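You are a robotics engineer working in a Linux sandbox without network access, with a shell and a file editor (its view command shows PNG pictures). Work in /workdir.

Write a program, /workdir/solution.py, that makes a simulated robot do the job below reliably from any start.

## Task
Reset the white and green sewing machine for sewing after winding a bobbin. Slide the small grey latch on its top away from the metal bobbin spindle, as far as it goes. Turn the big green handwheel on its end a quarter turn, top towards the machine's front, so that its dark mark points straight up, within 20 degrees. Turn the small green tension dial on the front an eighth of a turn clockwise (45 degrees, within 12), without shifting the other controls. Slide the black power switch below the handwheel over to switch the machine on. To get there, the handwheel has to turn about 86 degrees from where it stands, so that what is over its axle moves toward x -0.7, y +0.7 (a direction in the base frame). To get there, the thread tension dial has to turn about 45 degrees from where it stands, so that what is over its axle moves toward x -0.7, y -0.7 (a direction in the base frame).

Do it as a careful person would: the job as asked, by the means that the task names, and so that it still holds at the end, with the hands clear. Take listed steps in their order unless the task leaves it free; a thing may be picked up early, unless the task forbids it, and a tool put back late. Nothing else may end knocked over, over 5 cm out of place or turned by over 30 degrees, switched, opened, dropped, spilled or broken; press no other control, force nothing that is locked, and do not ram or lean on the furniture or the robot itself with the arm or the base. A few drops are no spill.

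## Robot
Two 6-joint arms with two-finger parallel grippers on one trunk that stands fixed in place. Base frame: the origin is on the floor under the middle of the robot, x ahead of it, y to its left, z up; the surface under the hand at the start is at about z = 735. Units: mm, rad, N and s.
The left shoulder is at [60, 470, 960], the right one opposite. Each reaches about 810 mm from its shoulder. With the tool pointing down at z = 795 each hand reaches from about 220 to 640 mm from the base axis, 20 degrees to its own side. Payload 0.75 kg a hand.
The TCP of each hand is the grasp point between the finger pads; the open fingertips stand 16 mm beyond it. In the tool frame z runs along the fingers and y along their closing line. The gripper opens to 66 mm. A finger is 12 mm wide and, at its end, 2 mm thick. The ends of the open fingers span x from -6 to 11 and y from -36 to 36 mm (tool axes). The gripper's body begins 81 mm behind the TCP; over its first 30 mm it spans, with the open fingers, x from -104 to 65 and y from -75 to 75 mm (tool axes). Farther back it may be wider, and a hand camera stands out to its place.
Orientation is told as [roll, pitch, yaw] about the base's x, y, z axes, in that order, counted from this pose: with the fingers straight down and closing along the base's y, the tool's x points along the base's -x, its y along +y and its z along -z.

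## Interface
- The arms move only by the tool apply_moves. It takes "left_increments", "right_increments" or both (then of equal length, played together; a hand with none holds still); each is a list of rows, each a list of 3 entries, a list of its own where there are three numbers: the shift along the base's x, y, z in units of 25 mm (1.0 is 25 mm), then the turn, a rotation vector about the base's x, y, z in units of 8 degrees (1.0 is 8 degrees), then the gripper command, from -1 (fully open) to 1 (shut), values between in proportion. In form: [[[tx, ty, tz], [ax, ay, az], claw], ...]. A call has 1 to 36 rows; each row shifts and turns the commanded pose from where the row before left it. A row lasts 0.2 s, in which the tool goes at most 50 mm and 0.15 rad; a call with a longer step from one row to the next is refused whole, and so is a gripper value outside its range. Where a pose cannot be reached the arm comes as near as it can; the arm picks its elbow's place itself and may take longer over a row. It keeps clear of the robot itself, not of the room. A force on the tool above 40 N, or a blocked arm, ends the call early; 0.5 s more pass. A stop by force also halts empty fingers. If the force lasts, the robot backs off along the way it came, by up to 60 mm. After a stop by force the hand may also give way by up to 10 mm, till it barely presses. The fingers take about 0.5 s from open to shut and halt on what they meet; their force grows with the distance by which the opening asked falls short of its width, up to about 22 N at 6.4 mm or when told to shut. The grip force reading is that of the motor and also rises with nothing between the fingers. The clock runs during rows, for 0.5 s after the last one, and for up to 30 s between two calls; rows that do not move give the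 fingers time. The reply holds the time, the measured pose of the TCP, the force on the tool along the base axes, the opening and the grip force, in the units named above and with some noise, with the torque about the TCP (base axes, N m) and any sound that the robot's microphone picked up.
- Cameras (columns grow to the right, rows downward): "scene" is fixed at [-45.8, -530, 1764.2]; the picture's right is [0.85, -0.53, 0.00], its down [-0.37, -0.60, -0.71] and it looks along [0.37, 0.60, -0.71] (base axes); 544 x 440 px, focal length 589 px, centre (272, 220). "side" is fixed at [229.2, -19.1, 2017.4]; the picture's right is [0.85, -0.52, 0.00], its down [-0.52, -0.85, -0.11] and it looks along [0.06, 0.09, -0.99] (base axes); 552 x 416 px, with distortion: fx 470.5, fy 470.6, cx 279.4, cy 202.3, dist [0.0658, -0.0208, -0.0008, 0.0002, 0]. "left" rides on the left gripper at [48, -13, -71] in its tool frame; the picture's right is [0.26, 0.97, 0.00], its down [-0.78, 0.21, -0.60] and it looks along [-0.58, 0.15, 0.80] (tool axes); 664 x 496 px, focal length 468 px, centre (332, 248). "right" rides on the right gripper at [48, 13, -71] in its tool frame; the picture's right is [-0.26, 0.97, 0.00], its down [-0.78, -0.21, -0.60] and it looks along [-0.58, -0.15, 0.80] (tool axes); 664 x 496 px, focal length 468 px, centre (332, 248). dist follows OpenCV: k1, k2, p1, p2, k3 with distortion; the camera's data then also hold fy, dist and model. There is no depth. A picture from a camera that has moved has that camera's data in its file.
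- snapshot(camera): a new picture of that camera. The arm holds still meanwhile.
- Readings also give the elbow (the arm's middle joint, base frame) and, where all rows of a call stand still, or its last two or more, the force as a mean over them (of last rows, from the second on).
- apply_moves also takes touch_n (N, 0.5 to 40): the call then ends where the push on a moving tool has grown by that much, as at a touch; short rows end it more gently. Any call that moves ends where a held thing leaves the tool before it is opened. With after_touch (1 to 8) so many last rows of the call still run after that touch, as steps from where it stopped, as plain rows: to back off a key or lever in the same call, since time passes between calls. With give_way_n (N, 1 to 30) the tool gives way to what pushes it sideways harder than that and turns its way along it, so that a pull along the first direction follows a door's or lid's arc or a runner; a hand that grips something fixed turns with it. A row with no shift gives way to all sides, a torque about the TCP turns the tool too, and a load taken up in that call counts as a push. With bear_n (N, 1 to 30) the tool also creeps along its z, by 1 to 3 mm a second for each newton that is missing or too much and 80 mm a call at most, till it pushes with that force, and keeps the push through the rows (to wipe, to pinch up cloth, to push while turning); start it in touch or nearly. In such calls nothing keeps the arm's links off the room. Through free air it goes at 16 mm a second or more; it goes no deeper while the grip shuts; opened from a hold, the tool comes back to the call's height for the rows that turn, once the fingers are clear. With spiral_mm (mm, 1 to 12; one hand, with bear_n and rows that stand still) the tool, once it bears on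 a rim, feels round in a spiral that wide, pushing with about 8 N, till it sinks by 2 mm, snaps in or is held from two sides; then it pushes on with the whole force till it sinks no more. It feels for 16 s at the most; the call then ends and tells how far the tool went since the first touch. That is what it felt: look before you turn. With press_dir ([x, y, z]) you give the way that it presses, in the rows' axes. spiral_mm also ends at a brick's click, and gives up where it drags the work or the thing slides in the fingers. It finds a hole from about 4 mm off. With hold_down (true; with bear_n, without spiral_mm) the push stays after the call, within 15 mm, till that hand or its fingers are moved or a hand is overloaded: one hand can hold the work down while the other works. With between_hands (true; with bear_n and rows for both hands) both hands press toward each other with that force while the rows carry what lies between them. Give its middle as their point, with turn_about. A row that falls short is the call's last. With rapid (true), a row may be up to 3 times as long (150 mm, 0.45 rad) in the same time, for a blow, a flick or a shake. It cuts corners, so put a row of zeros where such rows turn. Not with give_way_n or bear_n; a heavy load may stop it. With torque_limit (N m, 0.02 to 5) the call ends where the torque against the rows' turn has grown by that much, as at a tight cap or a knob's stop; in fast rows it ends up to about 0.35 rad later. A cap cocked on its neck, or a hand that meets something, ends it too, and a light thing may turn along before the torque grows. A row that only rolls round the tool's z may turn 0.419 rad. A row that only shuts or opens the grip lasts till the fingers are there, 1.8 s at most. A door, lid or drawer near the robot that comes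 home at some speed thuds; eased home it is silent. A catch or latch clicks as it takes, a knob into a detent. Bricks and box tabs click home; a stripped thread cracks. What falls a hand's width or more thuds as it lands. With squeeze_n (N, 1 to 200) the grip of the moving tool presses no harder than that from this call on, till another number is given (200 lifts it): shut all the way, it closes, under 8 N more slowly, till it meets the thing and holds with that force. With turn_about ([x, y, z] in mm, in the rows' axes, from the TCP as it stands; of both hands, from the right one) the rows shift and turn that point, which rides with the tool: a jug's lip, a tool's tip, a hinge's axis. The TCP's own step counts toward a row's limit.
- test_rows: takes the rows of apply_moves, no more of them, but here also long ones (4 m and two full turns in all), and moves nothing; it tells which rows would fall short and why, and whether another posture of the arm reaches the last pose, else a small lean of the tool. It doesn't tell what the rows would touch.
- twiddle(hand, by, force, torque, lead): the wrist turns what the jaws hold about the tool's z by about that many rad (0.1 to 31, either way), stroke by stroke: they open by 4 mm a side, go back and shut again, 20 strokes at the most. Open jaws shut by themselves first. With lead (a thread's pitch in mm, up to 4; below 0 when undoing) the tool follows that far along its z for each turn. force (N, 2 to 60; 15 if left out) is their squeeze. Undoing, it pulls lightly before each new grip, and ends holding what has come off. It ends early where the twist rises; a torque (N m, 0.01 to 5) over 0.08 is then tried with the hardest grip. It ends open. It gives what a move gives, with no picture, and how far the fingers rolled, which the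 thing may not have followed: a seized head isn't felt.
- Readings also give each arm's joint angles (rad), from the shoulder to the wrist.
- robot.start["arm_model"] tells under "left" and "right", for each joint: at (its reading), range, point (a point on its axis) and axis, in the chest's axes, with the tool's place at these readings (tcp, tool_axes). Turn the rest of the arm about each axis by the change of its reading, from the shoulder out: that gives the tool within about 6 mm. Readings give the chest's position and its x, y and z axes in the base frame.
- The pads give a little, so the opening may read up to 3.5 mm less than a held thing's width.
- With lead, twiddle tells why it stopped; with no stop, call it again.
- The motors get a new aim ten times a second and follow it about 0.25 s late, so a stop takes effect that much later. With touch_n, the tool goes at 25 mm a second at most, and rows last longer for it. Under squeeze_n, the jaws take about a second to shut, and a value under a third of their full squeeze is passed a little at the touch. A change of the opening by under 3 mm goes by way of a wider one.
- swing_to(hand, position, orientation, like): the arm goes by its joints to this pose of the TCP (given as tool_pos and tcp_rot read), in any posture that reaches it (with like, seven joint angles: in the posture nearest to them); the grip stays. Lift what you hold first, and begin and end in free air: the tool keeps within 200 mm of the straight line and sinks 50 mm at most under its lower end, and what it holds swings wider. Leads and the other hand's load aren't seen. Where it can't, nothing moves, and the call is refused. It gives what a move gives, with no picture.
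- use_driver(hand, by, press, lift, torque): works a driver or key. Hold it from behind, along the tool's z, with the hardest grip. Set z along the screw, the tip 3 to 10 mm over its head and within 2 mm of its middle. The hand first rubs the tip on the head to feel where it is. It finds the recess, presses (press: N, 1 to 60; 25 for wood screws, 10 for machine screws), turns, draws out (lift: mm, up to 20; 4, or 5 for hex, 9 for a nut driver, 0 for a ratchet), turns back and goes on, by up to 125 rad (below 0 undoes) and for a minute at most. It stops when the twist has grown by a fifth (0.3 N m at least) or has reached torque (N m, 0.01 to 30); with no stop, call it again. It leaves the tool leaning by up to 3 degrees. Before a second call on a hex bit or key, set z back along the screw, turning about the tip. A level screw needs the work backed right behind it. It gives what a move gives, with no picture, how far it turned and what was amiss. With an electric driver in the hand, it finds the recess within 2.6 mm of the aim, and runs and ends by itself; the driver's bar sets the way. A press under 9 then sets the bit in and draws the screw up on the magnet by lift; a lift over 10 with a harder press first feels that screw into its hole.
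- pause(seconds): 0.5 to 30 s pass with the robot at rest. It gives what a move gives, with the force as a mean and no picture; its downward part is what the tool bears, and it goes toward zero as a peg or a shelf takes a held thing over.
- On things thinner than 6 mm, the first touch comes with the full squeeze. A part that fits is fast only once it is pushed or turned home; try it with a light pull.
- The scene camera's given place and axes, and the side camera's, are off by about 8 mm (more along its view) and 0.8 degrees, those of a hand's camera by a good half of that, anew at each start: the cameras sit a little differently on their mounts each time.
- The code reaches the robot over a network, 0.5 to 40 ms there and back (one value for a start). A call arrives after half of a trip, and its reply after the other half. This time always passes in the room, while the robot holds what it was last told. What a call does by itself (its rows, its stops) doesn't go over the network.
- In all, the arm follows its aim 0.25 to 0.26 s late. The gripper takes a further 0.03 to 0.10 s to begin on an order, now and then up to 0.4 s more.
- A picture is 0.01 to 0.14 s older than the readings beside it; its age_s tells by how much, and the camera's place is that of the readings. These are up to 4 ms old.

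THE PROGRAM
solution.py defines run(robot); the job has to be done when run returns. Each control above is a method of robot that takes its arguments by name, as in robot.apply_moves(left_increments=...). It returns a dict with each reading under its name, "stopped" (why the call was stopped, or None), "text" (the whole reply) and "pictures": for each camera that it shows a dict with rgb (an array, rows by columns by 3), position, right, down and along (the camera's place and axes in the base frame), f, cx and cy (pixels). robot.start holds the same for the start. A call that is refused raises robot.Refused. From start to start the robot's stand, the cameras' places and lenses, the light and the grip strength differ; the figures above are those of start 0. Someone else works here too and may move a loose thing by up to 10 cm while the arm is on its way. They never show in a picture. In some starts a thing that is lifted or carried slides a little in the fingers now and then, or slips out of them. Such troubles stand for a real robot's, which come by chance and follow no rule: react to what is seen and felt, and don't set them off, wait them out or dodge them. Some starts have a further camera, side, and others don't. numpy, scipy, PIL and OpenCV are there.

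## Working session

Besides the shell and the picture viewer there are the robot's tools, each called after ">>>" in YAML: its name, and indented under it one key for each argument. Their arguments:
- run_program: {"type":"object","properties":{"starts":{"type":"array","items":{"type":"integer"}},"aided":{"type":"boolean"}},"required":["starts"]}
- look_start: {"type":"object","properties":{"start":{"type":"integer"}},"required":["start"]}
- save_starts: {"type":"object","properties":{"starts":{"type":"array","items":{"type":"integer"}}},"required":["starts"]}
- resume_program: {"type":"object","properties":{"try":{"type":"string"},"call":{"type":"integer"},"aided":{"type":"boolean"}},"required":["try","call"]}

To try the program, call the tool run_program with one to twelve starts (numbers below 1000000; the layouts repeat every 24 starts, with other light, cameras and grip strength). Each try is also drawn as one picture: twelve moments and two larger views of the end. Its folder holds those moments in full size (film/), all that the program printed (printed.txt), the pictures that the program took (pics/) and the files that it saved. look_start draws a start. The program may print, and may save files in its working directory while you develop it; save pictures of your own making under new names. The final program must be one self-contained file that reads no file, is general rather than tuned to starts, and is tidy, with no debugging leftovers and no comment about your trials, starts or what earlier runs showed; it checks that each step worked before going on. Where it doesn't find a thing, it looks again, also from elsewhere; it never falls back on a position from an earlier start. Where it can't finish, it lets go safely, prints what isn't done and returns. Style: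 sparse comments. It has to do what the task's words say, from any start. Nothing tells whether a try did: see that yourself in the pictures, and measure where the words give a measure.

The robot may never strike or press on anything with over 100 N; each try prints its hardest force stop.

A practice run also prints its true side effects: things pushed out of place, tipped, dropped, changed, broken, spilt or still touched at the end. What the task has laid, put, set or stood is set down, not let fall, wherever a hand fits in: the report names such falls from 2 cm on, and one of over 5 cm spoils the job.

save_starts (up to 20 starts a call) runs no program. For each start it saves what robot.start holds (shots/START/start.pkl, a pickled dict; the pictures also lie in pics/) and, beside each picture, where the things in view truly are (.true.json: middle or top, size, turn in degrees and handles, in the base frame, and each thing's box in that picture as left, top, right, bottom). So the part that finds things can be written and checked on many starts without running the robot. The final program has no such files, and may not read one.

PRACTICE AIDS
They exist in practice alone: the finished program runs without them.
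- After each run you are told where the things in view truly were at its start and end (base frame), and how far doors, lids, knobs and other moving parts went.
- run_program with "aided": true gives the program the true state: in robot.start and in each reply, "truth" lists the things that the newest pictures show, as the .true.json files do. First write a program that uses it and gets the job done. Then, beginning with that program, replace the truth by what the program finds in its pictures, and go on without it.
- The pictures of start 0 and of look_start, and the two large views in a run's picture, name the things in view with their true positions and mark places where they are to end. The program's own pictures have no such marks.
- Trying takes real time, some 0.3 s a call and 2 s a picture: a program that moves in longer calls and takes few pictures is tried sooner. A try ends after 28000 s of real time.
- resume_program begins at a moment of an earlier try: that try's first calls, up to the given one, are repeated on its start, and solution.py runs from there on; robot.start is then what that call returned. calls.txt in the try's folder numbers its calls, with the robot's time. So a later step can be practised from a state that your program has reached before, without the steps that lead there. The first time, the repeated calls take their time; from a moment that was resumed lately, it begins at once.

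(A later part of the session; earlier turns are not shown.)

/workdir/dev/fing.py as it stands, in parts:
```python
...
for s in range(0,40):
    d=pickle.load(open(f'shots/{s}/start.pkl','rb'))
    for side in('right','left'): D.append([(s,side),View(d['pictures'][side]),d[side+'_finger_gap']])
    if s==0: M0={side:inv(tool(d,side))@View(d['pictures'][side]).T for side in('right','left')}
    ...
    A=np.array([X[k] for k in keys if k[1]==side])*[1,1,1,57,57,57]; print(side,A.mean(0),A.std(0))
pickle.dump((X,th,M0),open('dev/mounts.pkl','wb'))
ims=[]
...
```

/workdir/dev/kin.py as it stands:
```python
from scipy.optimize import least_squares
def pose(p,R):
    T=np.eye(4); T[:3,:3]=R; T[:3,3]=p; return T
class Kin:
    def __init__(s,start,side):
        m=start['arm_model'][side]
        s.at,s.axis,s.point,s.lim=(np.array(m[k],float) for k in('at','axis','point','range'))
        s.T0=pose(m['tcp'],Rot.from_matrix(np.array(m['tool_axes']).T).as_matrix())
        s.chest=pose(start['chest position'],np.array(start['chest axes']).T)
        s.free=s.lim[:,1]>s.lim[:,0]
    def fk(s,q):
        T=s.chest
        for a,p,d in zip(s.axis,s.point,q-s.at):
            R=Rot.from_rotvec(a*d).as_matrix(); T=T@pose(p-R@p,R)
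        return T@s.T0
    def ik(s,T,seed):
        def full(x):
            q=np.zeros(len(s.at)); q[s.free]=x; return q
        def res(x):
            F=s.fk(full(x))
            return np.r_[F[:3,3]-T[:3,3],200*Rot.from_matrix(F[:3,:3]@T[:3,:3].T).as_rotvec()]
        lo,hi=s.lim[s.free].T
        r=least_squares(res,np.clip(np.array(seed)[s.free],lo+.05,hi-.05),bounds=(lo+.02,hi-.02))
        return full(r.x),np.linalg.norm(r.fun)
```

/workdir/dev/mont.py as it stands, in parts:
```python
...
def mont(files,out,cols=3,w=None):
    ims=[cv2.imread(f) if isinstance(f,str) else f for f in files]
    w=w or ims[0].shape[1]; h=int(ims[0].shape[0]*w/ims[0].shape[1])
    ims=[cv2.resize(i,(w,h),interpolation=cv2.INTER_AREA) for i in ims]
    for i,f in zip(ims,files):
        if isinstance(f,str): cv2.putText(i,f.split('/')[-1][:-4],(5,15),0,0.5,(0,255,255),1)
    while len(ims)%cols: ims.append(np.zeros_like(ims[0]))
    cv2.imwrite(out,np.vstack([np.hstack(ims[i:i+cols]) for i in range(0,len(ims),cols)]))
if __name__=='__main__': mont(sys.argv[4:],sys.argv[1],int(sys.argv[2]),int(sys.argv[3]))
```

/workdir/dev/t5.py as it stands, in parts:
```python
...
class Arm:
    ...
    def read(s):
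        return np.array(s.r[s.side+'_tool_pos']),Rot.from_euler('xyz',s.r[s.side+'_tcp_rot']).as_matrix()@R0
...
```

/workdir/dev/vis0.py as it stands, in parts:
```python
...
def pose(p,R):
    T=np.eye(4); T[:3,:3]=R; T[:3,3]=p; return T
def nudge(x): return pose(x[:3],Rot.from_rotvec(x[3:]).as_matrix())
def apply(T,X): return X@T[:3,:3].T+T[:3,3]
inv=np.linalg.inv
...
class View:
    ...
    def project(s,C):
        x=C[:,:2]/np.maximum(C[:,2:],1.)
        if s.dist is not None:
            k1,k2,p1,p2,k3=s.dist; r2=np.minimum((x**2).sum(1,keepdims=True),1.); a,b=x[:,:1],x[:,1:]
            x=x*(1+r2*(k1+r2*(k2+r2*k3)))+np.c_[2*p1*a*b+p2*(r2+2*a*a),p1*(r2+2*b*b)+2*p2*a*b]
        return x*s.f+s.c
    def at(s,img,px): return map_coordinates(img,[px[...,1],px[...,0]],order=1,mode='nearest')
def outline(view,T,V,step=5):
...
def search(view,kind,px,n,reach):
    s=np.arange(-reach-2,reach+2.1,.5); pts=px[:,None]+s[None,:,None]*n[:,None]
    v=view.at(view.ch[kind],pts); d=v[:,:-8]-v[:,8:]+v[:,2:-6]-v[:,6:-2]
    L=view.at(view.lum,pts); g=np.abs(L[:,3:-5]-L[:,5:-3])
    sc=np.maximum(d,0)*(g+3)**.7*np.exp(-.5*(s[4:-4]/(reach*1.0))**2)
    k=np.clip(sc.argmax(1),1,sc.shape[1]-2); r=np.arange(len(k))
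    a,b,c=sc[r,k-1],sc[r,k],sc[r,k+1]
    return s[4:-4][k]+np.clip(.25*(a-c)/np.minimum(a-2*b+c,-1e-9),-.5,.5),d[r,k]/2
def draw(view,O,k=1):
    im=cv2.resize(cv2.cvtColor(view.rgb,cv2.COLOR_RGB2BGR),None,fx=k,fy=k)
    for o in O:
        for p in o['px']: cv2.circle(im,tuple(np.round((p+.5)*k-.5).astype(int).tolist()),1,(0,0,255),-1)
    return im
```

View /workdir/pics/a.png

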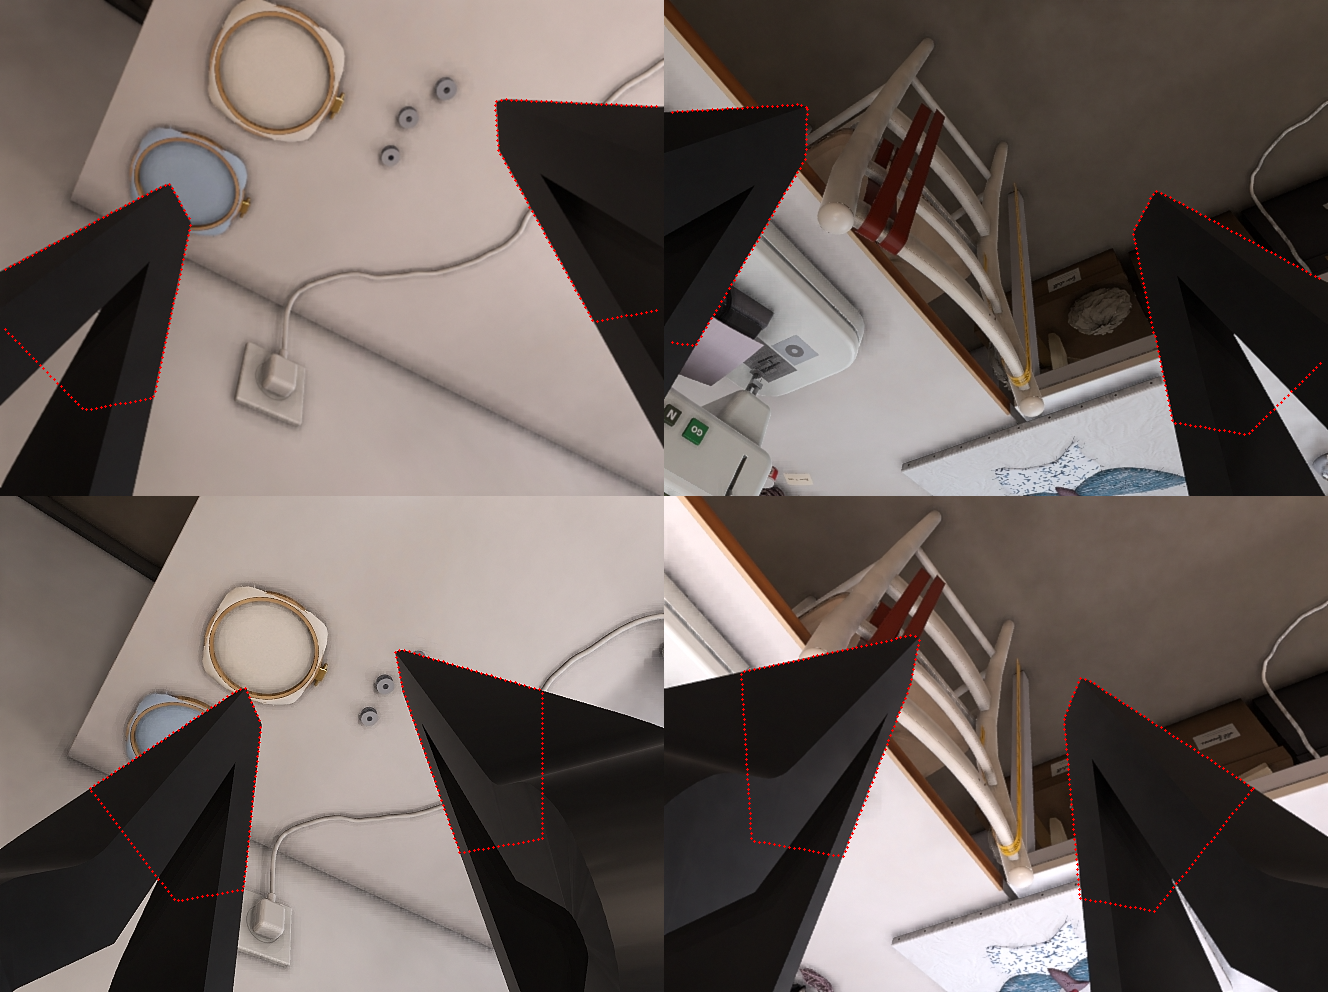

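```bash
cd /workdir; cat >> dev/vis0.py <<'E'
def finger(gap,sg,back=-20):
    k=(16-back)/36
    V=[(x,y,16) for x in(-3,7) for y in(.1,1.7)]+[(x,y,back) for x in(-3-12.3*k,7+7.3*k) for y in(.1+3.2*k,1.7+15.4*k)]
    return (np.array(V,float)+[0,gap/2,0])*[1,sg,1]
def block(lo,hi,r=0.,flat=False):
    a=np.radians(np.arange(0,91,18)); d=np.array([(np.cos(p)*np.cos(e),np.sin(p)*np.cos(e),np.sin(e)) for p in a for e in a[:-1]]+[(0,0,1)])
    out=[]
    for s in itertools.product((-1,1),repeat=3):
        s=np.array(s); P=np.where(s>0,hi,lo)-s*r+s*d*r
        if flat and s[2]<0: P[:,2]=lo[2]
        out.append(P)
    return np.vstack(out)
def drum(axis,centre,a,b,R,ch=0.):
    t=np.linspace(0,2*np.pi,48,endpoint=False); e=np.eye(3); ring=np.outer(np.cos(t),e[axis-2])+np.outer(np.sin(t),e[axis-1])
    return np.vstack([np.array(centre)+e[axis]*h+ring*r for h,r in((a,R-ch),(a+np.sign(b-a)*ch,R),(b,R))])
def finger_mask(view,mount,gap):
    m=np.zeros((view.h,view.w),np.uint8)
    for sg in(1,-1):
        C=apply(inv(mount),finger(gap,sg,-60)); P=view.project(C)
        cv2.fillConvexPoly(m,cv2.convexHull(np.round(P).astype(np.int32)),1)
    return cv2.dilate(m,np.ones((17,17),np.uint8)).astype(np.float32)
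def samples(view,T,parts,mask,step=5):
    O={k:outline(view,T,V,step) for k,(V,kind) in parts.items()}; O={k:o for k,o in O.items() if o and len(o['px'])}
    eye=inv(T)[:3,3]
    for k,o in O.items():
        keep=np.ones(len(o['px']),bool) if mask is None else view.at(mask,o['px'])<.5
        for k2,o2 in O.items():
            if k2!=k and not(k2=='cover' and k in('latch','disc')) and (k,k2)!=('latch','x'):
                keep&=np.array([cv2.pointPolygonTest(o2['hull'].astype(np.float32),(float(x),float(y)),True)<-3 for x,y in o['px']])
        if k=='cover':
            zb=parts[k][0][:,2].min()
            if eye[2]<zb+25: keep&=o['X'][:,2]>zb+6
        for f in('i','j','t','X','px','n'): o[f]=o[f][keep]
    return O
def coarse(view,T,parts,mask,span):
    O=samples(view,T,parts,mask,6); g=np.arange(-span,span+1,3.); S=np.stack(np.meshgrid(g,g),-1).reshape(-1,2); sc=np.zeros(len(S))
    for k,o in O.items():
        if not len(o['px']): continue
        ch=cv2.GaussianBlur(view.ch[parts[k][1]],(0,0),3); p=o['px'][None]+S[:,None]
        d=np.clip(view.at(ch,p-5*o['n'])-view.at(ch,p+5*o['n']),0,.7)
        if mask is not None: d*=1-view.at(mask,p)
        sc+=d.sum(1)/len(o['px'])**.5
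    s=S[sc.argmax()]; c=np.concatenate([o['px'] for o in O.values()]).mean(0)
    a,b=(np.r_[(p-view.c)/view.f,1] for p in(c,c+s))
    return pose([0,0,0],Rot.align_vectors([b/np.linalg.norm(b)],[a/np.linalg.norm(a)])[0].as_matrix())@T
def edges(view,T,parts,mask,reach,step=5):
    E=[]
    for k,o in samples(view,T,parts,mask,step).items():
        if not len(o['px']): continue
        off,st=search(view,parts[k][1],o['px'],o['n'],reach); m=st>.25
        E.append(dict(k=k,i=o['i'][m],j=o['j'][m],t=o['t'][m,None],X=o['X'][m],px=(o['px']+off[:,None]*o['n'])[m],n=o['n'][m],all=len(m)))
    return E
def refine(view,T,parts,mask,sig,reaches=(14,9,5,3,3),prior=None):
    prior=T if prior is None else prior; x=np.zeros(6); D=T@inv(prior); x=np.r_[D[:3,3],Rot.from_matrix(D[:3,:3]).as_rotvec()]
    for reach in reaches:
        E=edges(view,nudge(x)@prior,parts,mask,reach)
        X,q,n=(np.concatenate([e[f] for e in E]) for f in('X','px','n')); c=max(reach/4,.8)
        def res(x):
            r=((view.project(apply(nudge(x)@prior,X))-q)*n).sum(1)/c
            return np.r_[np.sign(r)*np.sqrt(np.log1p(r*r))*.5,x/sig]
        x=least_squares(res,x,x_scale=sig).x
    return nudge(x)@prior,E
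E
cat > dev/geo.py <<'E'
import sys; sys.path.insert(0,'dev')
from vis0 import *; from mont import mont
G=dict(cu0=-18,cu1=455,cw=50,czb=45,czt=62,cr=8,wa=-46,wb=-22,wR=36,lu=5,ln=10,lz0=62,lz1=77,lr=2.5,dR=11,dz=65,su0=-30,su1=-20,sn=26.2,sw=8,sz=-136,sh=7,
 tu=254,tz=4,tn0=70,tn1=56,tR=21,ku=314,gu=343.7,kz=-9,kn0=59,kn1=55,kw=8,gw=9,kh=8,gh=9)
def model(g):
    return dict(cover=(block([g['cu0'],-g['cw'],g['czb']],[g['cu1'],g['cw'],g['czt']],g['cr'],True),'green'),
     wheel=(drum(0,[0,0,0],g['wa'],g['wb'],g['wR'],1),'green'),
     latch=(block([-g['lu'],-g['ln'],g['lz0']],[g['lu'],g['ln'],g['lz1']],g['lr']),'grey'),
     disc=(drum(2,[19,0,0],g['dz'],g['czt'],g['dR']),'grey'),
     switch=(block([g['su0'],g['sn']-g['sw'],g['sz']-g['sh']],[g['su1'],g['sn']+g['sw'],g['sz']+g['sh']],.7),'dark'),
     dial=(drum(1,[g['tu'],0,g['tz']],g['tn0'],g['tn1'],g['tR'],1),'green'),
     key=(block([g['ku']-g['kw'],g['kn1'],g['kz']-g['kh']],[g['ku']+g['kw'],g['kn0'],g['kz']+g['kh']],.7),'dark'),
     go=(block([g['gu']-g['gw'],g['kn1'],g['kz']-g['gh']],[g['gu']+g['gw'],g['kn0'],g['kz']+g['gh']],.7),'green'))
SETS={'right':('cover','wheel','latch','disc','switch'),'left':('cover','dial','key','go'),'scene':('cover','wheel','dial','switch','latch'),'side':('cover','wheel','dial','latch')}
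def sub(g,side): m=model(g); return {k:m[k] for k in SETS[side]}
LAT={0:[430,-29.6,957],1:[536.1,5.8,957],2:[500.7,-29.6,957]}
def mach(s): return pose(LAT[s],Rot.from_euler('z',45,degrees=True).as_matrix())
XM,_,M0=pickle.load(open('dev/mounts.pkl','rb'))
if __name__=='__main__':
    D=[]
    for run,s in [('005',0),('005',1),('005',2),('004',0)]:
        W={}
        for tag,side,r in pickle.load(open(f'runs/{run}_start{s}/log.pkl','rb')):
            if tag in('open','half','scene','side','shut','r3','r4','r5'): continue
            v=View(r['pictures'][side]); mount=M0[side]@nudge(XM[(s,side)]); cam=v.T@nudge(XM[(s,side)]); mask=finger_mask(v,mount,66)
            Tn=inv(cam)@mach(s); T=inv(cam)@W.get(side,mach(s)) if run=='005' else Tn; parts=sub(G,side)
            T1=coarse(v,T,parts,mask,75 if tag in('far','dfar','wh1','di1','sw1') or run=='004' else 30)
            T1,E=refine(v,T1,parts,mask,np.r_[[8]*3,[.05]*3]); W[side]=cam@T1
            D.append(dict(tag=tag,s=s,run=run,side=side,v=v,mask=mask,T=T1,Tn=Tn,cam=cam,mount=mount))
    for s in range(12):
        d=pickle.load(open(f'shots/{s}/start.pkl','rb')); st={0:0,3:0,6:0,9:0,11:0,1:1,4:1,7:1,10:1}.get(s,2)
        for c in('scene','side'):
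            v=View(d['pictures'][c]); Tn=inv(v.T)@mach(st); parts=sub(G,c)
            T1,E=refine(v,coarse(v,Tn,parts,None,21),parts,None,np.r_[[8]*3,[.014]*3],(5,3,3),Tn)
            D.append(dict(tag=c,s=s,run='',side=c,v=v,mask=None,T=T1,Tn=Tn))
    pickle.dump(D,open('/tmp/D.pkl','wb'))
    mont([draw(d['v'],samples(d['v'],d['T'],sub(G,d['side']),d['mask']).values()) for d in D[:18]+D[-4:-2]],'pics/a.png',5,400)
E
time python3 dev/geo.py
```

```text
real	0m24.170s
user	0m19.613s
sys	0m3.704s
```

View /workdir/pics/a.png

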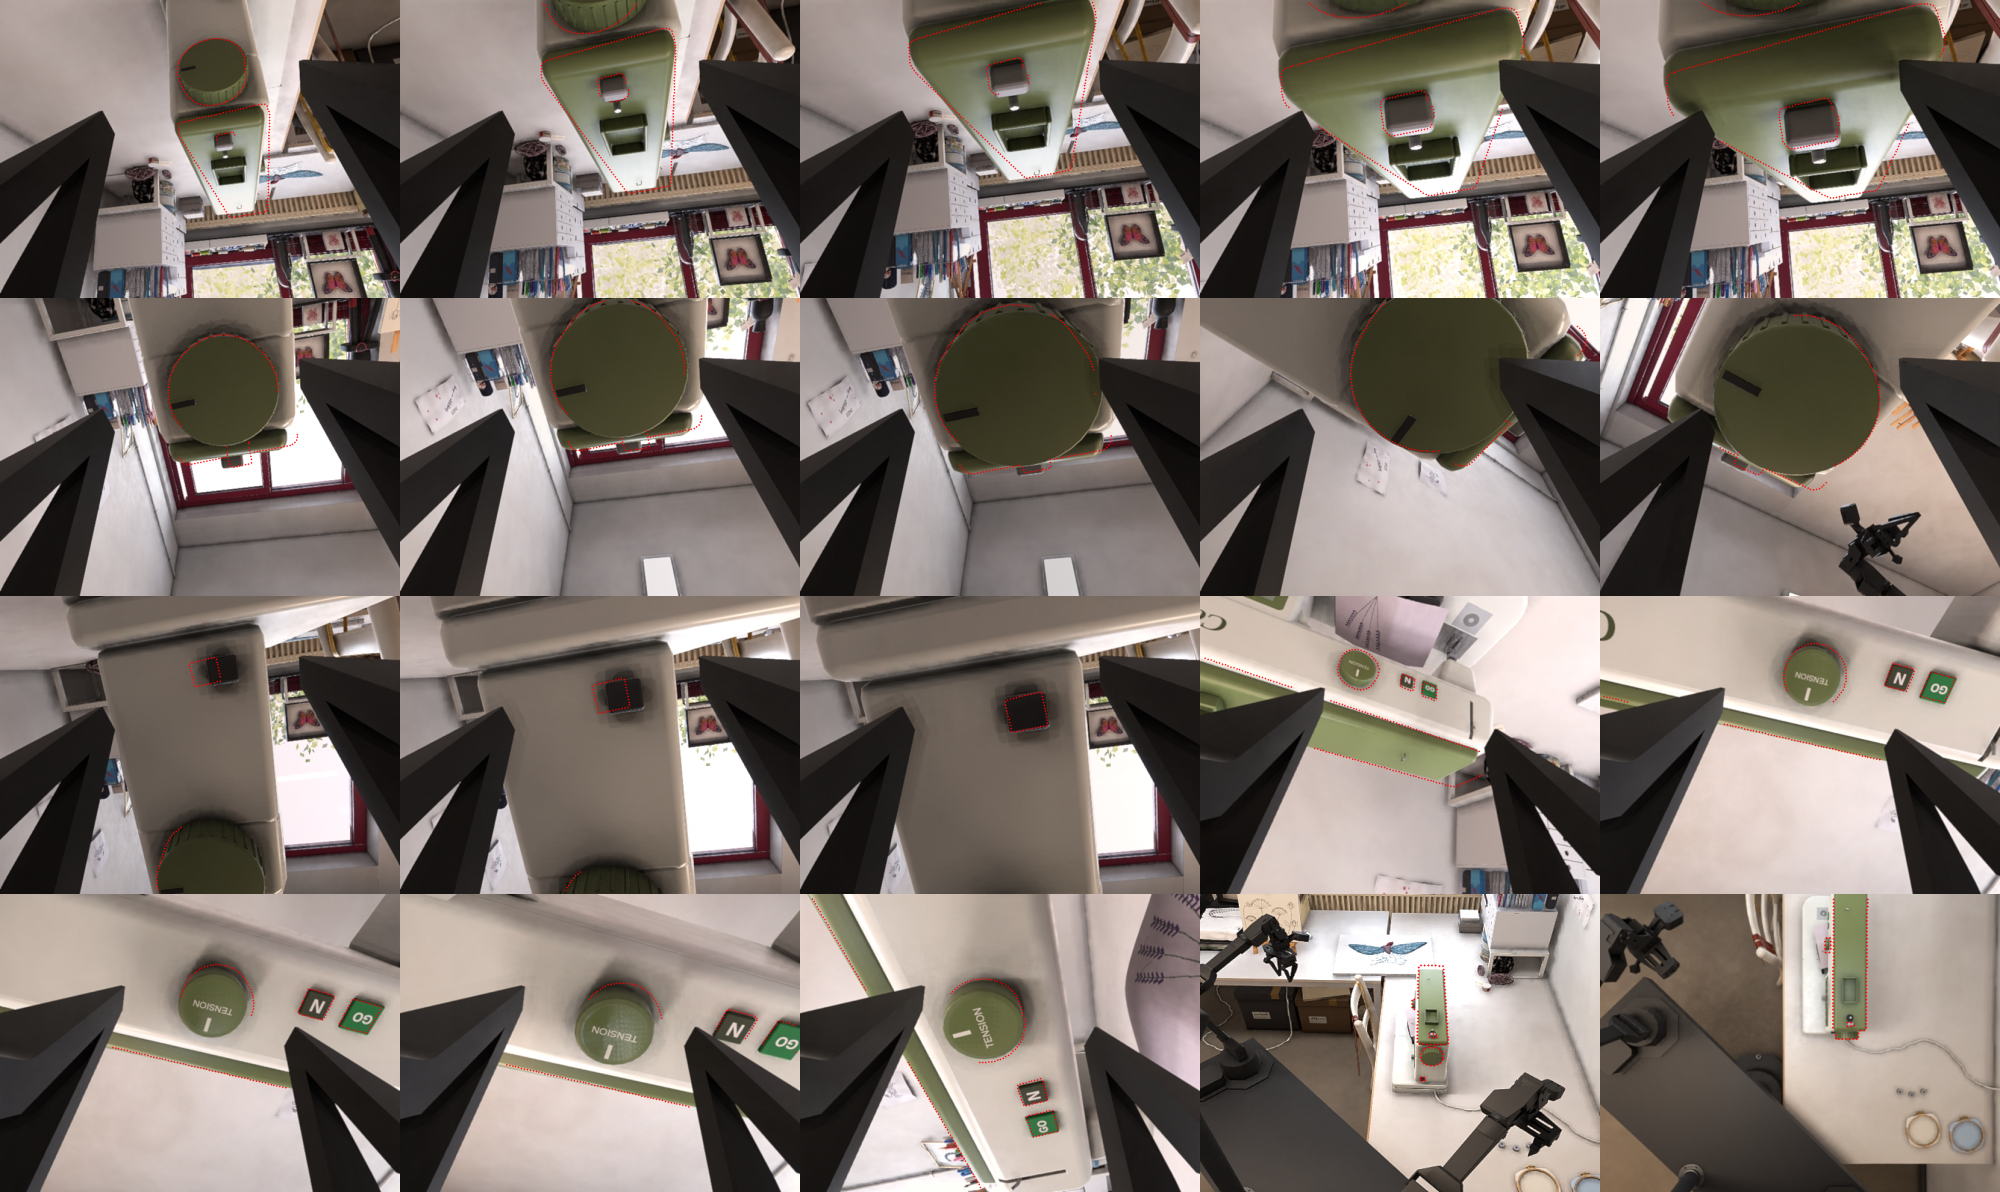

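```bash
cd /workdir; cat > dev/ba.py <<'E'
import sys; sys.path.insert(0,'dev')
from geo import *
D=pickle.load(open('/tmp/D.pkl','rb'))
G.update(cw=47,czb=42,cu1=440,tR=20,sw=9)
names=list(G); th0=np.array([G[k] for k in names],float); th=th0.copy()
def gd(th): return dict(zip(names,th))
def anchors(th):
    g=gd(th)
    return np.r_[np.array([g['tu']-253.9,g['tz']-4,g['ku']-314,g['gu']-343.7,g['kz']+9,g['sz']+136,g['sn']-26,(g['lz0']+g['lz1'])/2-70,(g['wa']+g['wb'])/2+34.6,(g['su0']+g['su1'])/2+24.7,(g['tn0']+g['tn1'])/2-62.6,(g['kn0']+g['kn1'])/2-56.4])/.1,(th-th0)/6]
for rnd,reach in enumerate((16,12,9,6,4,3,3,3)):
    for d in D:
        sc=d['mask'] is None; d['sig']=np.r_[[6]*3,[.012]*3] if sc else np.r_[[7]*3,[.05]*3]
        rc=min(reach,4) if sc else reach
        if rnd in(1,2,3) and not sc: d['T']=coarse(d['v'],d['T'],sub(gd(th),d['side']),d['mask'],24)
        d['T'],d['E']=refine(d['v'],d['T'],sub(gd(th),d['side']),d['mask'],d['sig'],(rc,),d['Tn']); d['c']=max(rc/3,.8)
        A=d['T']@inv(d['Tn']); d['x']=np.r_[A[:3,3],Rot.from_matrix(A[:3,:3]).as_rotvec()]
    def res(d,x,m):
        X=np.concatenate([m[e['k']][0][e['i']]*(1-e['t'])+m[e['k']][0][e['j']]*e['t'] for e in d['E']])
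        q,n=(np.concatenate([e[f] for e in d['E']]) for f in('px','n'))
        return ((d['v'].project(apply(nudge(x)@d['Tn'],X))-q)*n).sum(1)
    for it in range(3):
        m=model(gd(th)); ms=[model(gd(th+e)) for e in np.eye(len(th))*1e-3]
        a=anchors(th); Ja=np.array([(anchors(th+e)-a)/1e-3 for e in np.eye(len(th))*1e-3]).T
        H=Ja.T@Ja; g=Ja.T@a
        for d in D:
            r=res(d,d['x'],m); w=.5/d['c']/np.sqrt(1+(r/d['c'])**2)
            Jx=np.array([(res(d,d['x']+e,m)-r)/e.sum() for e in np.diag(d['sig']*1e-3)]).T*w[:,None]
            Jt=np.array([(res(d,d['x'],mm)-r)/1e-3 for mm in ms]).T*w[:,None]; d['r']=r; r=r*w
            A=inv(Jx.T@Jx+np.diag(d['sig']**-2)); C=Jx.T@Jt; b=Jx.T@r+d['x']/d['sig']**2
            H+=Jt.T@Jt-C.T@A@C; g+=Jt.T@r-C.T@A@b; d['B']=(A,C,b)
        dt=-np.linalg.solve(H,g); th=th+dt
        for d in D: A,C,b=d['B']; d['x']=d['x']-A@(b+C@dt); d['T']=nudge(d['x'])@d['Tn']
    print(reach,np.median(np.abs(np.concatenate([d['r'] for d in D]))))
print({k:round(float(v),1) for k,v in gd(th).items()})
pickle.dump(gd(th),open('dev/G.pkl','wb'))
for d in D:
    if d['run']=='005' and d['s']<2:
        Tt=inv(d['T'])@inv(d['mount']); Tr=inv(d['Tn'])@inv(d['mount'])
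        print(d['s'],d['tag'].ljust(5),'true-read',(Tt-Tr)[:3,3].round(1),np.degrees(Rot.from_matrix(Tt[:3,:3]@Tr[:3,:3].T).as_rotvec()).round(1),len(d['r']),round(np.median(np.abs(d['r'])),2))
mont([draw(d['v'],samples(d['v'],d['T'],sub(gd(th),d['side']),d['mask']).values()) for d in D[18:36]+[D[-18-7],D[-18-8]]],'pics/a.png',5,400)
E
time python3 dev/ba.py
```

```text
16 0.6414649615256454
12 0.5421373844041206
9 0.4736935115753788
6 0.40042491693286686
4 0.3193930338091856
3 0.2615402329665134
3 0.2553721217621246
3 0.2543775627703714
{'cu0': -21.8, 'cu1': 424.5, 'cw': 48.4, 'czb': 44.3, 'czt': 63.0, 'cr': 10.6, 'wa': -46.6, 'wb': -22.6, 'wR': 36.0, 'lu': 4.9, 'ln': 11.9, 'lz0': 61.5, 'lz1': 78.5, 'lr': 3.3, 'dR': 13.6, 'dz': 62.7, 'su0': -28.9, 'su1': -20.5, 'sn': 26.0, 'sw': 8.7, 'sz': -136.0, 'sh': 7.2, 'tu': 254.0, 'tz': 3.8, 'tn0': 68.4, 'tn1': 57.1, 'tR': 18.7, 'ku': 313.8, 'gu': 343.8, 'kz': -9.0, 'kn0': 58.0, 'kn1': 55.0, 'kw': 7.7, 'gw': 9.9, 'kh': 7.8, 'gh': 10.0}
0 far   true-read [-0.3  2.2 -2.6] [-4.5  1.9  4.3] 157 0.26
0 la1   true-read [-0.9 -0.5 -4.6] [-3.7  1.5  4. ] 191 0.26
0 la2   true-read [-0.6 -1.9 -5.4] [-3.2  1.6  3.5] 161 0.24
0 la3   true-read [-0.4 -1.9 -5. ] [-3.3  2.   3.5] 173 0.41
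0 la4   true-read [-2.4 -1.9 -5.4] [-3.4 -1.9  3.1] 146 0.39
0 wh1   true-read [-1.1 -4.2 -4. ] [0.8 2.5 0.7] 77 0.31
0 wh2   true-read [ 0.7 -4.  -6.9] [-3.9  0.2 -1.6] 70 0.49
0 wh3   true-read [ 1.2 -6.1 -7.3] [-5.6 -0.2 -0.5] 89 0.49
0 wh4   true-read [ 1.8 -6.  -6.1] [-7.5  0.3 -0.2] 87 0.45
0 wh5   true-read [-0.7 -4.5 -5.7] [-2.6  0.9 -3.4] 75 0.25
0 sw1   true-read [-0.7  0.6 -5.7] [-3.   1.1 -0.6] 33 0.72
0 sw2   true-read [-1.6 -3.9 -5.7] [-3.9  0.9 -1.4] 41 0.28
0 sw3   true-read [-2.7 -4.7 -5.6] [-3.4  1.6 -1.2] 46 0.23
0 dfar  true-read [ -0.9   0.3 -12.5] [ 0.4 -1.2  0.9] 216 0.23
0 di1   true-read [ -4.8  -2.9 -11.2] [ 0.1 -0.4 -1.2] 162 0.19
0 di2   true-read [-6.2 -4.7 -9.4] [ 0.5 -0.2 -1.1] 163 0.24
0 di3   true-read [-6.7 -6.2 -8.5] [ 0.5 -0.  -1.1] 126 0.21
0 di4   true-read [-7.7 -5.9 -7.3] [ 2.  -0.1 -1.3] 139 0.16
1 far   true-read [-1.1  3.4  0.3] [ 2.   1.1 -1.5] 167 0.26
1 la1   true-read [-1.9  0.  -1.1] [ 2.7  0.9 -1.3] 200 0.29
1 la2   true-read [-1.2 -2.9 -1.8] [ 3.7  0.9 -1.6] 187 0.22
1 la3   true-read [-1.6 -3.3 -1.3] [ 3.7  1.3 -1.6] 207 0.52
1 la4   true-read [-1.6 -3.5 -1.3] [ 3.6  1.3 -1.6] 184 0.47
1 wh1   true-read [ -0.5 -21.6  -3.7] [ 2.   0.  -2.8] 74 0.51
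1 wh2   true-read [  0.8 -23.2  -3.3] [ 1.2 -0.1 -2.7] 75 0.4
1 wh3   true-read [  1.6 -23.3  -2.7] [ 1.4 -0.4 -1.9] 83 0.45
1 wh4   true-read [  0.9 -22.5  -2.7] [ 1.5 -0.1 -1.3] 85 0.31
1 wh5   true-read [  1.1 -21.2  -4.7] [ 2.6 -2.  -4.9] 52 0.22
1 sw1   true-read [  0.8 -17.4  -2.9] [ 2.8  0.9 -5.2] 52 0.51
1 sw2   true-read [ -0.1 -18.7  -3.1] [ 3.1  1.  -4.2] 50 0.2
1 sw3   true-read [ -1.4 -18.9  -3.5] [ 2.9  1.  -4.1] 48 0.15
1 dfar  true-read [-1.8  0.5 -9.4] [-1.3  1.3  1.7] 231 0.25
1 di1   true-read [ 6.3 -0.7 -5.9] [-1.9  1.8  1.8] 192 0.18
1 di2   true-read [ 7.  -0.7 -4.3] [-1.2  1.7  1.3] 196 0.18
1 di3   true-read [ 7.3 -1.3 -3.1] [-0.8  1.9  1.4] 165 0.18
1 di4   true-read [ 6.2 -1.7 -2. ] [0.2 1.8 1.4] 151 0.21
real	0m58.713s
user	0m57.208s
sys	0m1.367s
```

View /workdir/pics/a.png

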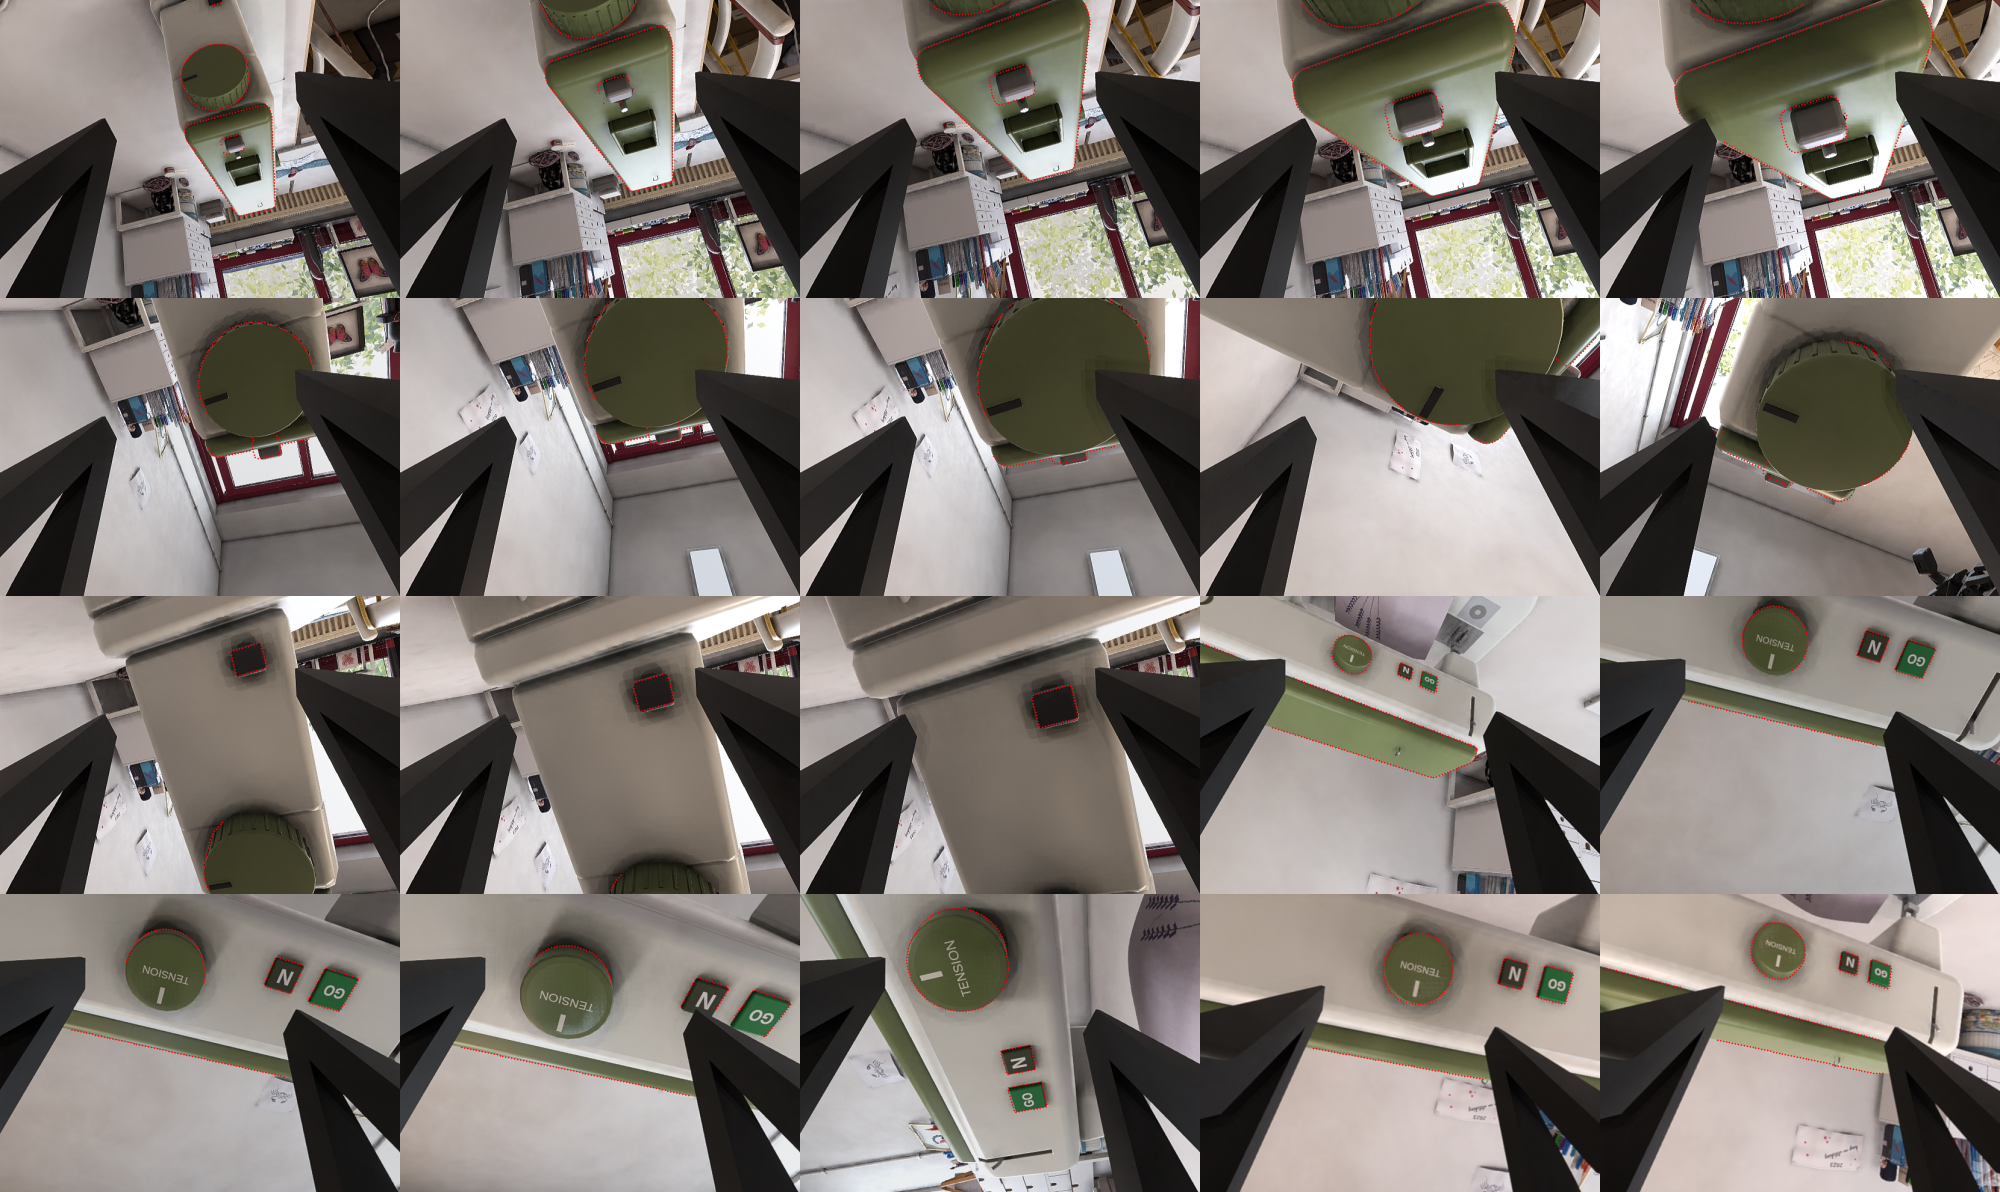

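```bash
cd /workdir; python3 - <<'E'
import re
s=open('dev/geo.py').read()
s=s.replace("G=dict(","G=dict(cn=-2,lc=0,wr=1,tr=1,").replace("-g['cw'],g['czb']],[g['cu1'],g['cw'],","g['cn']-g['cw'],g['czb']],[g['cu1'],g['cn']+g['cw'],")
s=s.replace("[-g['lu'],-g['ln'],g['lz0']],[g['lu'],g['ln'],g['lz1']]","[-g['lu'],g['lc']-g['ln'],g['lz0']],[g['lu'],g['lc']+g['ln'],g['lz1']]").replace("'latch','disc','switch')","'latch','switch')")
s=s.replace("g['wR'],1)","g['wR'],g['wr'])").replace("g['tR'],1)","g['tR'],g['tr'])")
s=s.replace("def model(g):","G.update({'cu0': -21.8, 'cu1': 424.5, 'cw': 48.4, 'czb': 44.3, 'czt': 63.0, 'cr': 10.6, 'wa': -46.6, 'wb': -22.6, 'wR': 36.0, 'lu': 4.9, 'ln': 10, 'lz0': 62.5, 'lz1': 77.5, 'lr': 3., 'su0': -28.9, 'su1': -20.5, 'sw': 8.7,'sh': 7.2,'tn0': 68.4, 'tn1': 57.1, 'tR': 18.7,'kn0': 58.0,'gw':10,'gh':10})\ndef model(g):")
open('dev/geo.py','w').write(s)
s=open('dev/vis0.py').read()
s=s.replace("if k2!=k and not(k2=='cover' and k in('latch','disc')) and (k,k2)!=('latch','x'):","if k=='cover' and k2!=k:")
s=s.replace("    eye=inv(T)[:3,3]\n","    eye=inv(T)[:3,3]\n    if eye[2]<75: O.pop('latch',None)\n")
open('dev/vis0.py','w').write(s)
s=open('dev/ba.py').read()
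s=s.replace("G.update(cw=47,czb=42,cu1=440,tR=20,sw=9)\n","").replace("g['kz']+9,","g['kz']+9,g['lc']*.3,")
s=s[:s.index("for d in D:\n    if d['run']=='005'")]+"""pickle.dump(D,open('/tmp/D2.pkl','wb'))
mont([draw(d['v'],samples(d['v'],d['T'],sub(gd(th),d['side']),d['mask']).values()) for d in [D[i] for i in(19,22,23,25,28,33)]],'pics/a.png',3,560)
"""
open('dev/ba.py','w').write(s)
E
python3 dev/geo.py && python3 dev/ba.py
cat > dev/t6.py <<'E'
import sys; sys.path.insert(0,'dev')
from geo import *
exec(open('dev/kin.py').read())
D=pickle.load(open('/tmp/D2.pkl','rb')); st=pickle.load(open('shots/0/start.pkl','rb'))
for s in range(3):
  log={(t,sd):r for t,sd,r in pickle.load(open(f'runs/005_start{s}/log.pkl','rb'))}
  for side in('right','left'):
    K=Kin(st,side); dd=[d for d in D if d['run']=='005' and d['s']==s and d['side']==side]
    def res(x,show=False):
        o=[]
        for d in dd:
            q=np.array(log[d['tag'],side]['read'][side+'_joint angles']); dq=np.insert(x[:6],2,0)
            Tt=inv(d['T'])@inv(d['mount']); Tr=inv(d['Tn'])@inv(d['mount'])@inv(K.fk(q))@K.fk(q+dq)
            e=np.r_[(Tt-Tr)[:3,3]-x[6:9],np.degrees(Rot.from_matrix(Tt[:3,:3]@Tr[:3,:3].T).as_rotvec())]; o.append(e*[1,1,1,1,1,1])
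            if show and s==1: print('   ',d['tag'].ljust(5),e.round(1))
        return np.r_[np.concatenate(o),x[:6]/.05,x[6:]/3]
    x=least_squares(res,np.zeros(9),loss='soft_l1').x; print(s,side,np.degrees(x[:6]).round(1),x[6:].round(1),res(x)[:-9].reshape(-1,6).std(0)); res(x,True)
E
python3 dev/t6.py
```

```text
16 0.5065381485055627
12 0.40156208740094806
9 0.3678393878846188
6 0.3246819436693627
4 0.2748515873146921
3 0.23583221695897819
3 0.23334739242472835
3 0.23291102168589137
{'cn': -2.4, 'lc': -0.3, 'wr': 1.3, 'tr': -0.7, 'cu0': -20.3, 'cu1': 425.5, 'cw': 48.5, 'czb': 42.8, 'czt': 62.1, 'cr': 9.8, 'wa': -46.5, 'wb': -22.8, 'wR': 36.3, 'lu': 5.6, 'ln': 9.9, 'lz0': 61.4, 'lz1': 78.6, 'lr': 3.8, 'dR': 11.0, 'dz': 65.0, 'su0': -29.0, 'su1': -20.4, 'sn': 26.0, 'sw': 8.7, 'sz': -136.0, 'sh': 7.2, 'tu': 254.0, 'tz': 3.8, 'tn0': 68.0, 'tn1': 57.1, 'tR': 17.9, 'ku': 313.8, 'gu': 343.8, 'kz': -9.0, 'kn0': 58.0, 'kn1': 55.0, 'kw': 7.7, 'gw': 9.9, 'kh': 7.8, 'gh': 10.0}
0 right [-0.6  0.5  0.   0.3  0.8 -4.7] [-0.1  0.8  1.2] [0.71 2.82 0.51 1.13 0.95 0.87]
0 left [ 0.3 -1.2  1.  -1.7  1.5  1. ] [ 0.9 -9.7 -5.2] [0.2  0.34 2.74 0.87 0.34 0.14]
1 right [-1.2  0.2 -0.2  2.9  0.9  1.2] [-0.1 -0.8  1.1] [0.78 1.08 0.49 0.2  0.33 0.6 ]
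    far   [ 0.1 -0.6  0.9  0.3  0.3  0.2]
    la1   [-0.6 -0.3 -0.6  0.2 -0.1  0.2]
    la2   [ 0.  -0.1 -0.5  0.2 -0.   0.3]
    la3   [ 0.2  0.2 -0.3  0.2  0.2  0.2]
    la4   [ 0.2  0.3 -0.1  0.   0.3  0.2]
    wh1   [-2.  -0.1  0.5  0.2  0.3 -0.2]
    wh2   [-0.6 -0.5 -0.2  0.   0.  -0.2]
    wh3   [ 0.3 -0.4 -0.7 -0.3 -0.6 -0.1]
    wh4   [ 0.   0.8  0.1 -0.2 -0.2  0.3]
    wh5   [ 0.7 -1.9  0.1 -0.3 -0.5  0.2]
    sw1   [ 1.4  3.1  0.1  0.2 -0.1 -2.1]
    sw2   [ 0.4  0.6  1.   0.2  0.7 -0.4]
    sw3   [-0.8  0.1  0.1  0.1  0.2 -0.1]
1 left [-0.4 -0.7  0.3  0.5  1.   1.8] [ 0.7 -4.  -5.1] [0.34 0.53 3.12 0.82 0.13 0.18]
    dfar  [ 0.   0.6 -7.6 -1.6 -0.2 -0. ]
    di1   [-0.4 -1.  -0.3 -0.4  0.1  0.4]
    di2   [ 0.4  0.2  0.3  0.4 -0.1 -0.1]
    di3   [0.4 0.1 0.7 0.8 0.1 0.2]
    di4   [-0.4 -0.3  0.1 -0.1  0.   0. ]
2 right [-1.3  1.  -0.9  3.   1.4 -4.8] [-1.4 -1.6  2.2] [0.94 4.22 0.56 2.03 1.45 1.22]
2 left [-1.  -1.1  0.9  1.9  0.2  2.2] [ 0.5 -4.  -5.2] [0.18 0.56 3.01 0.79 0.21 0.22]
```

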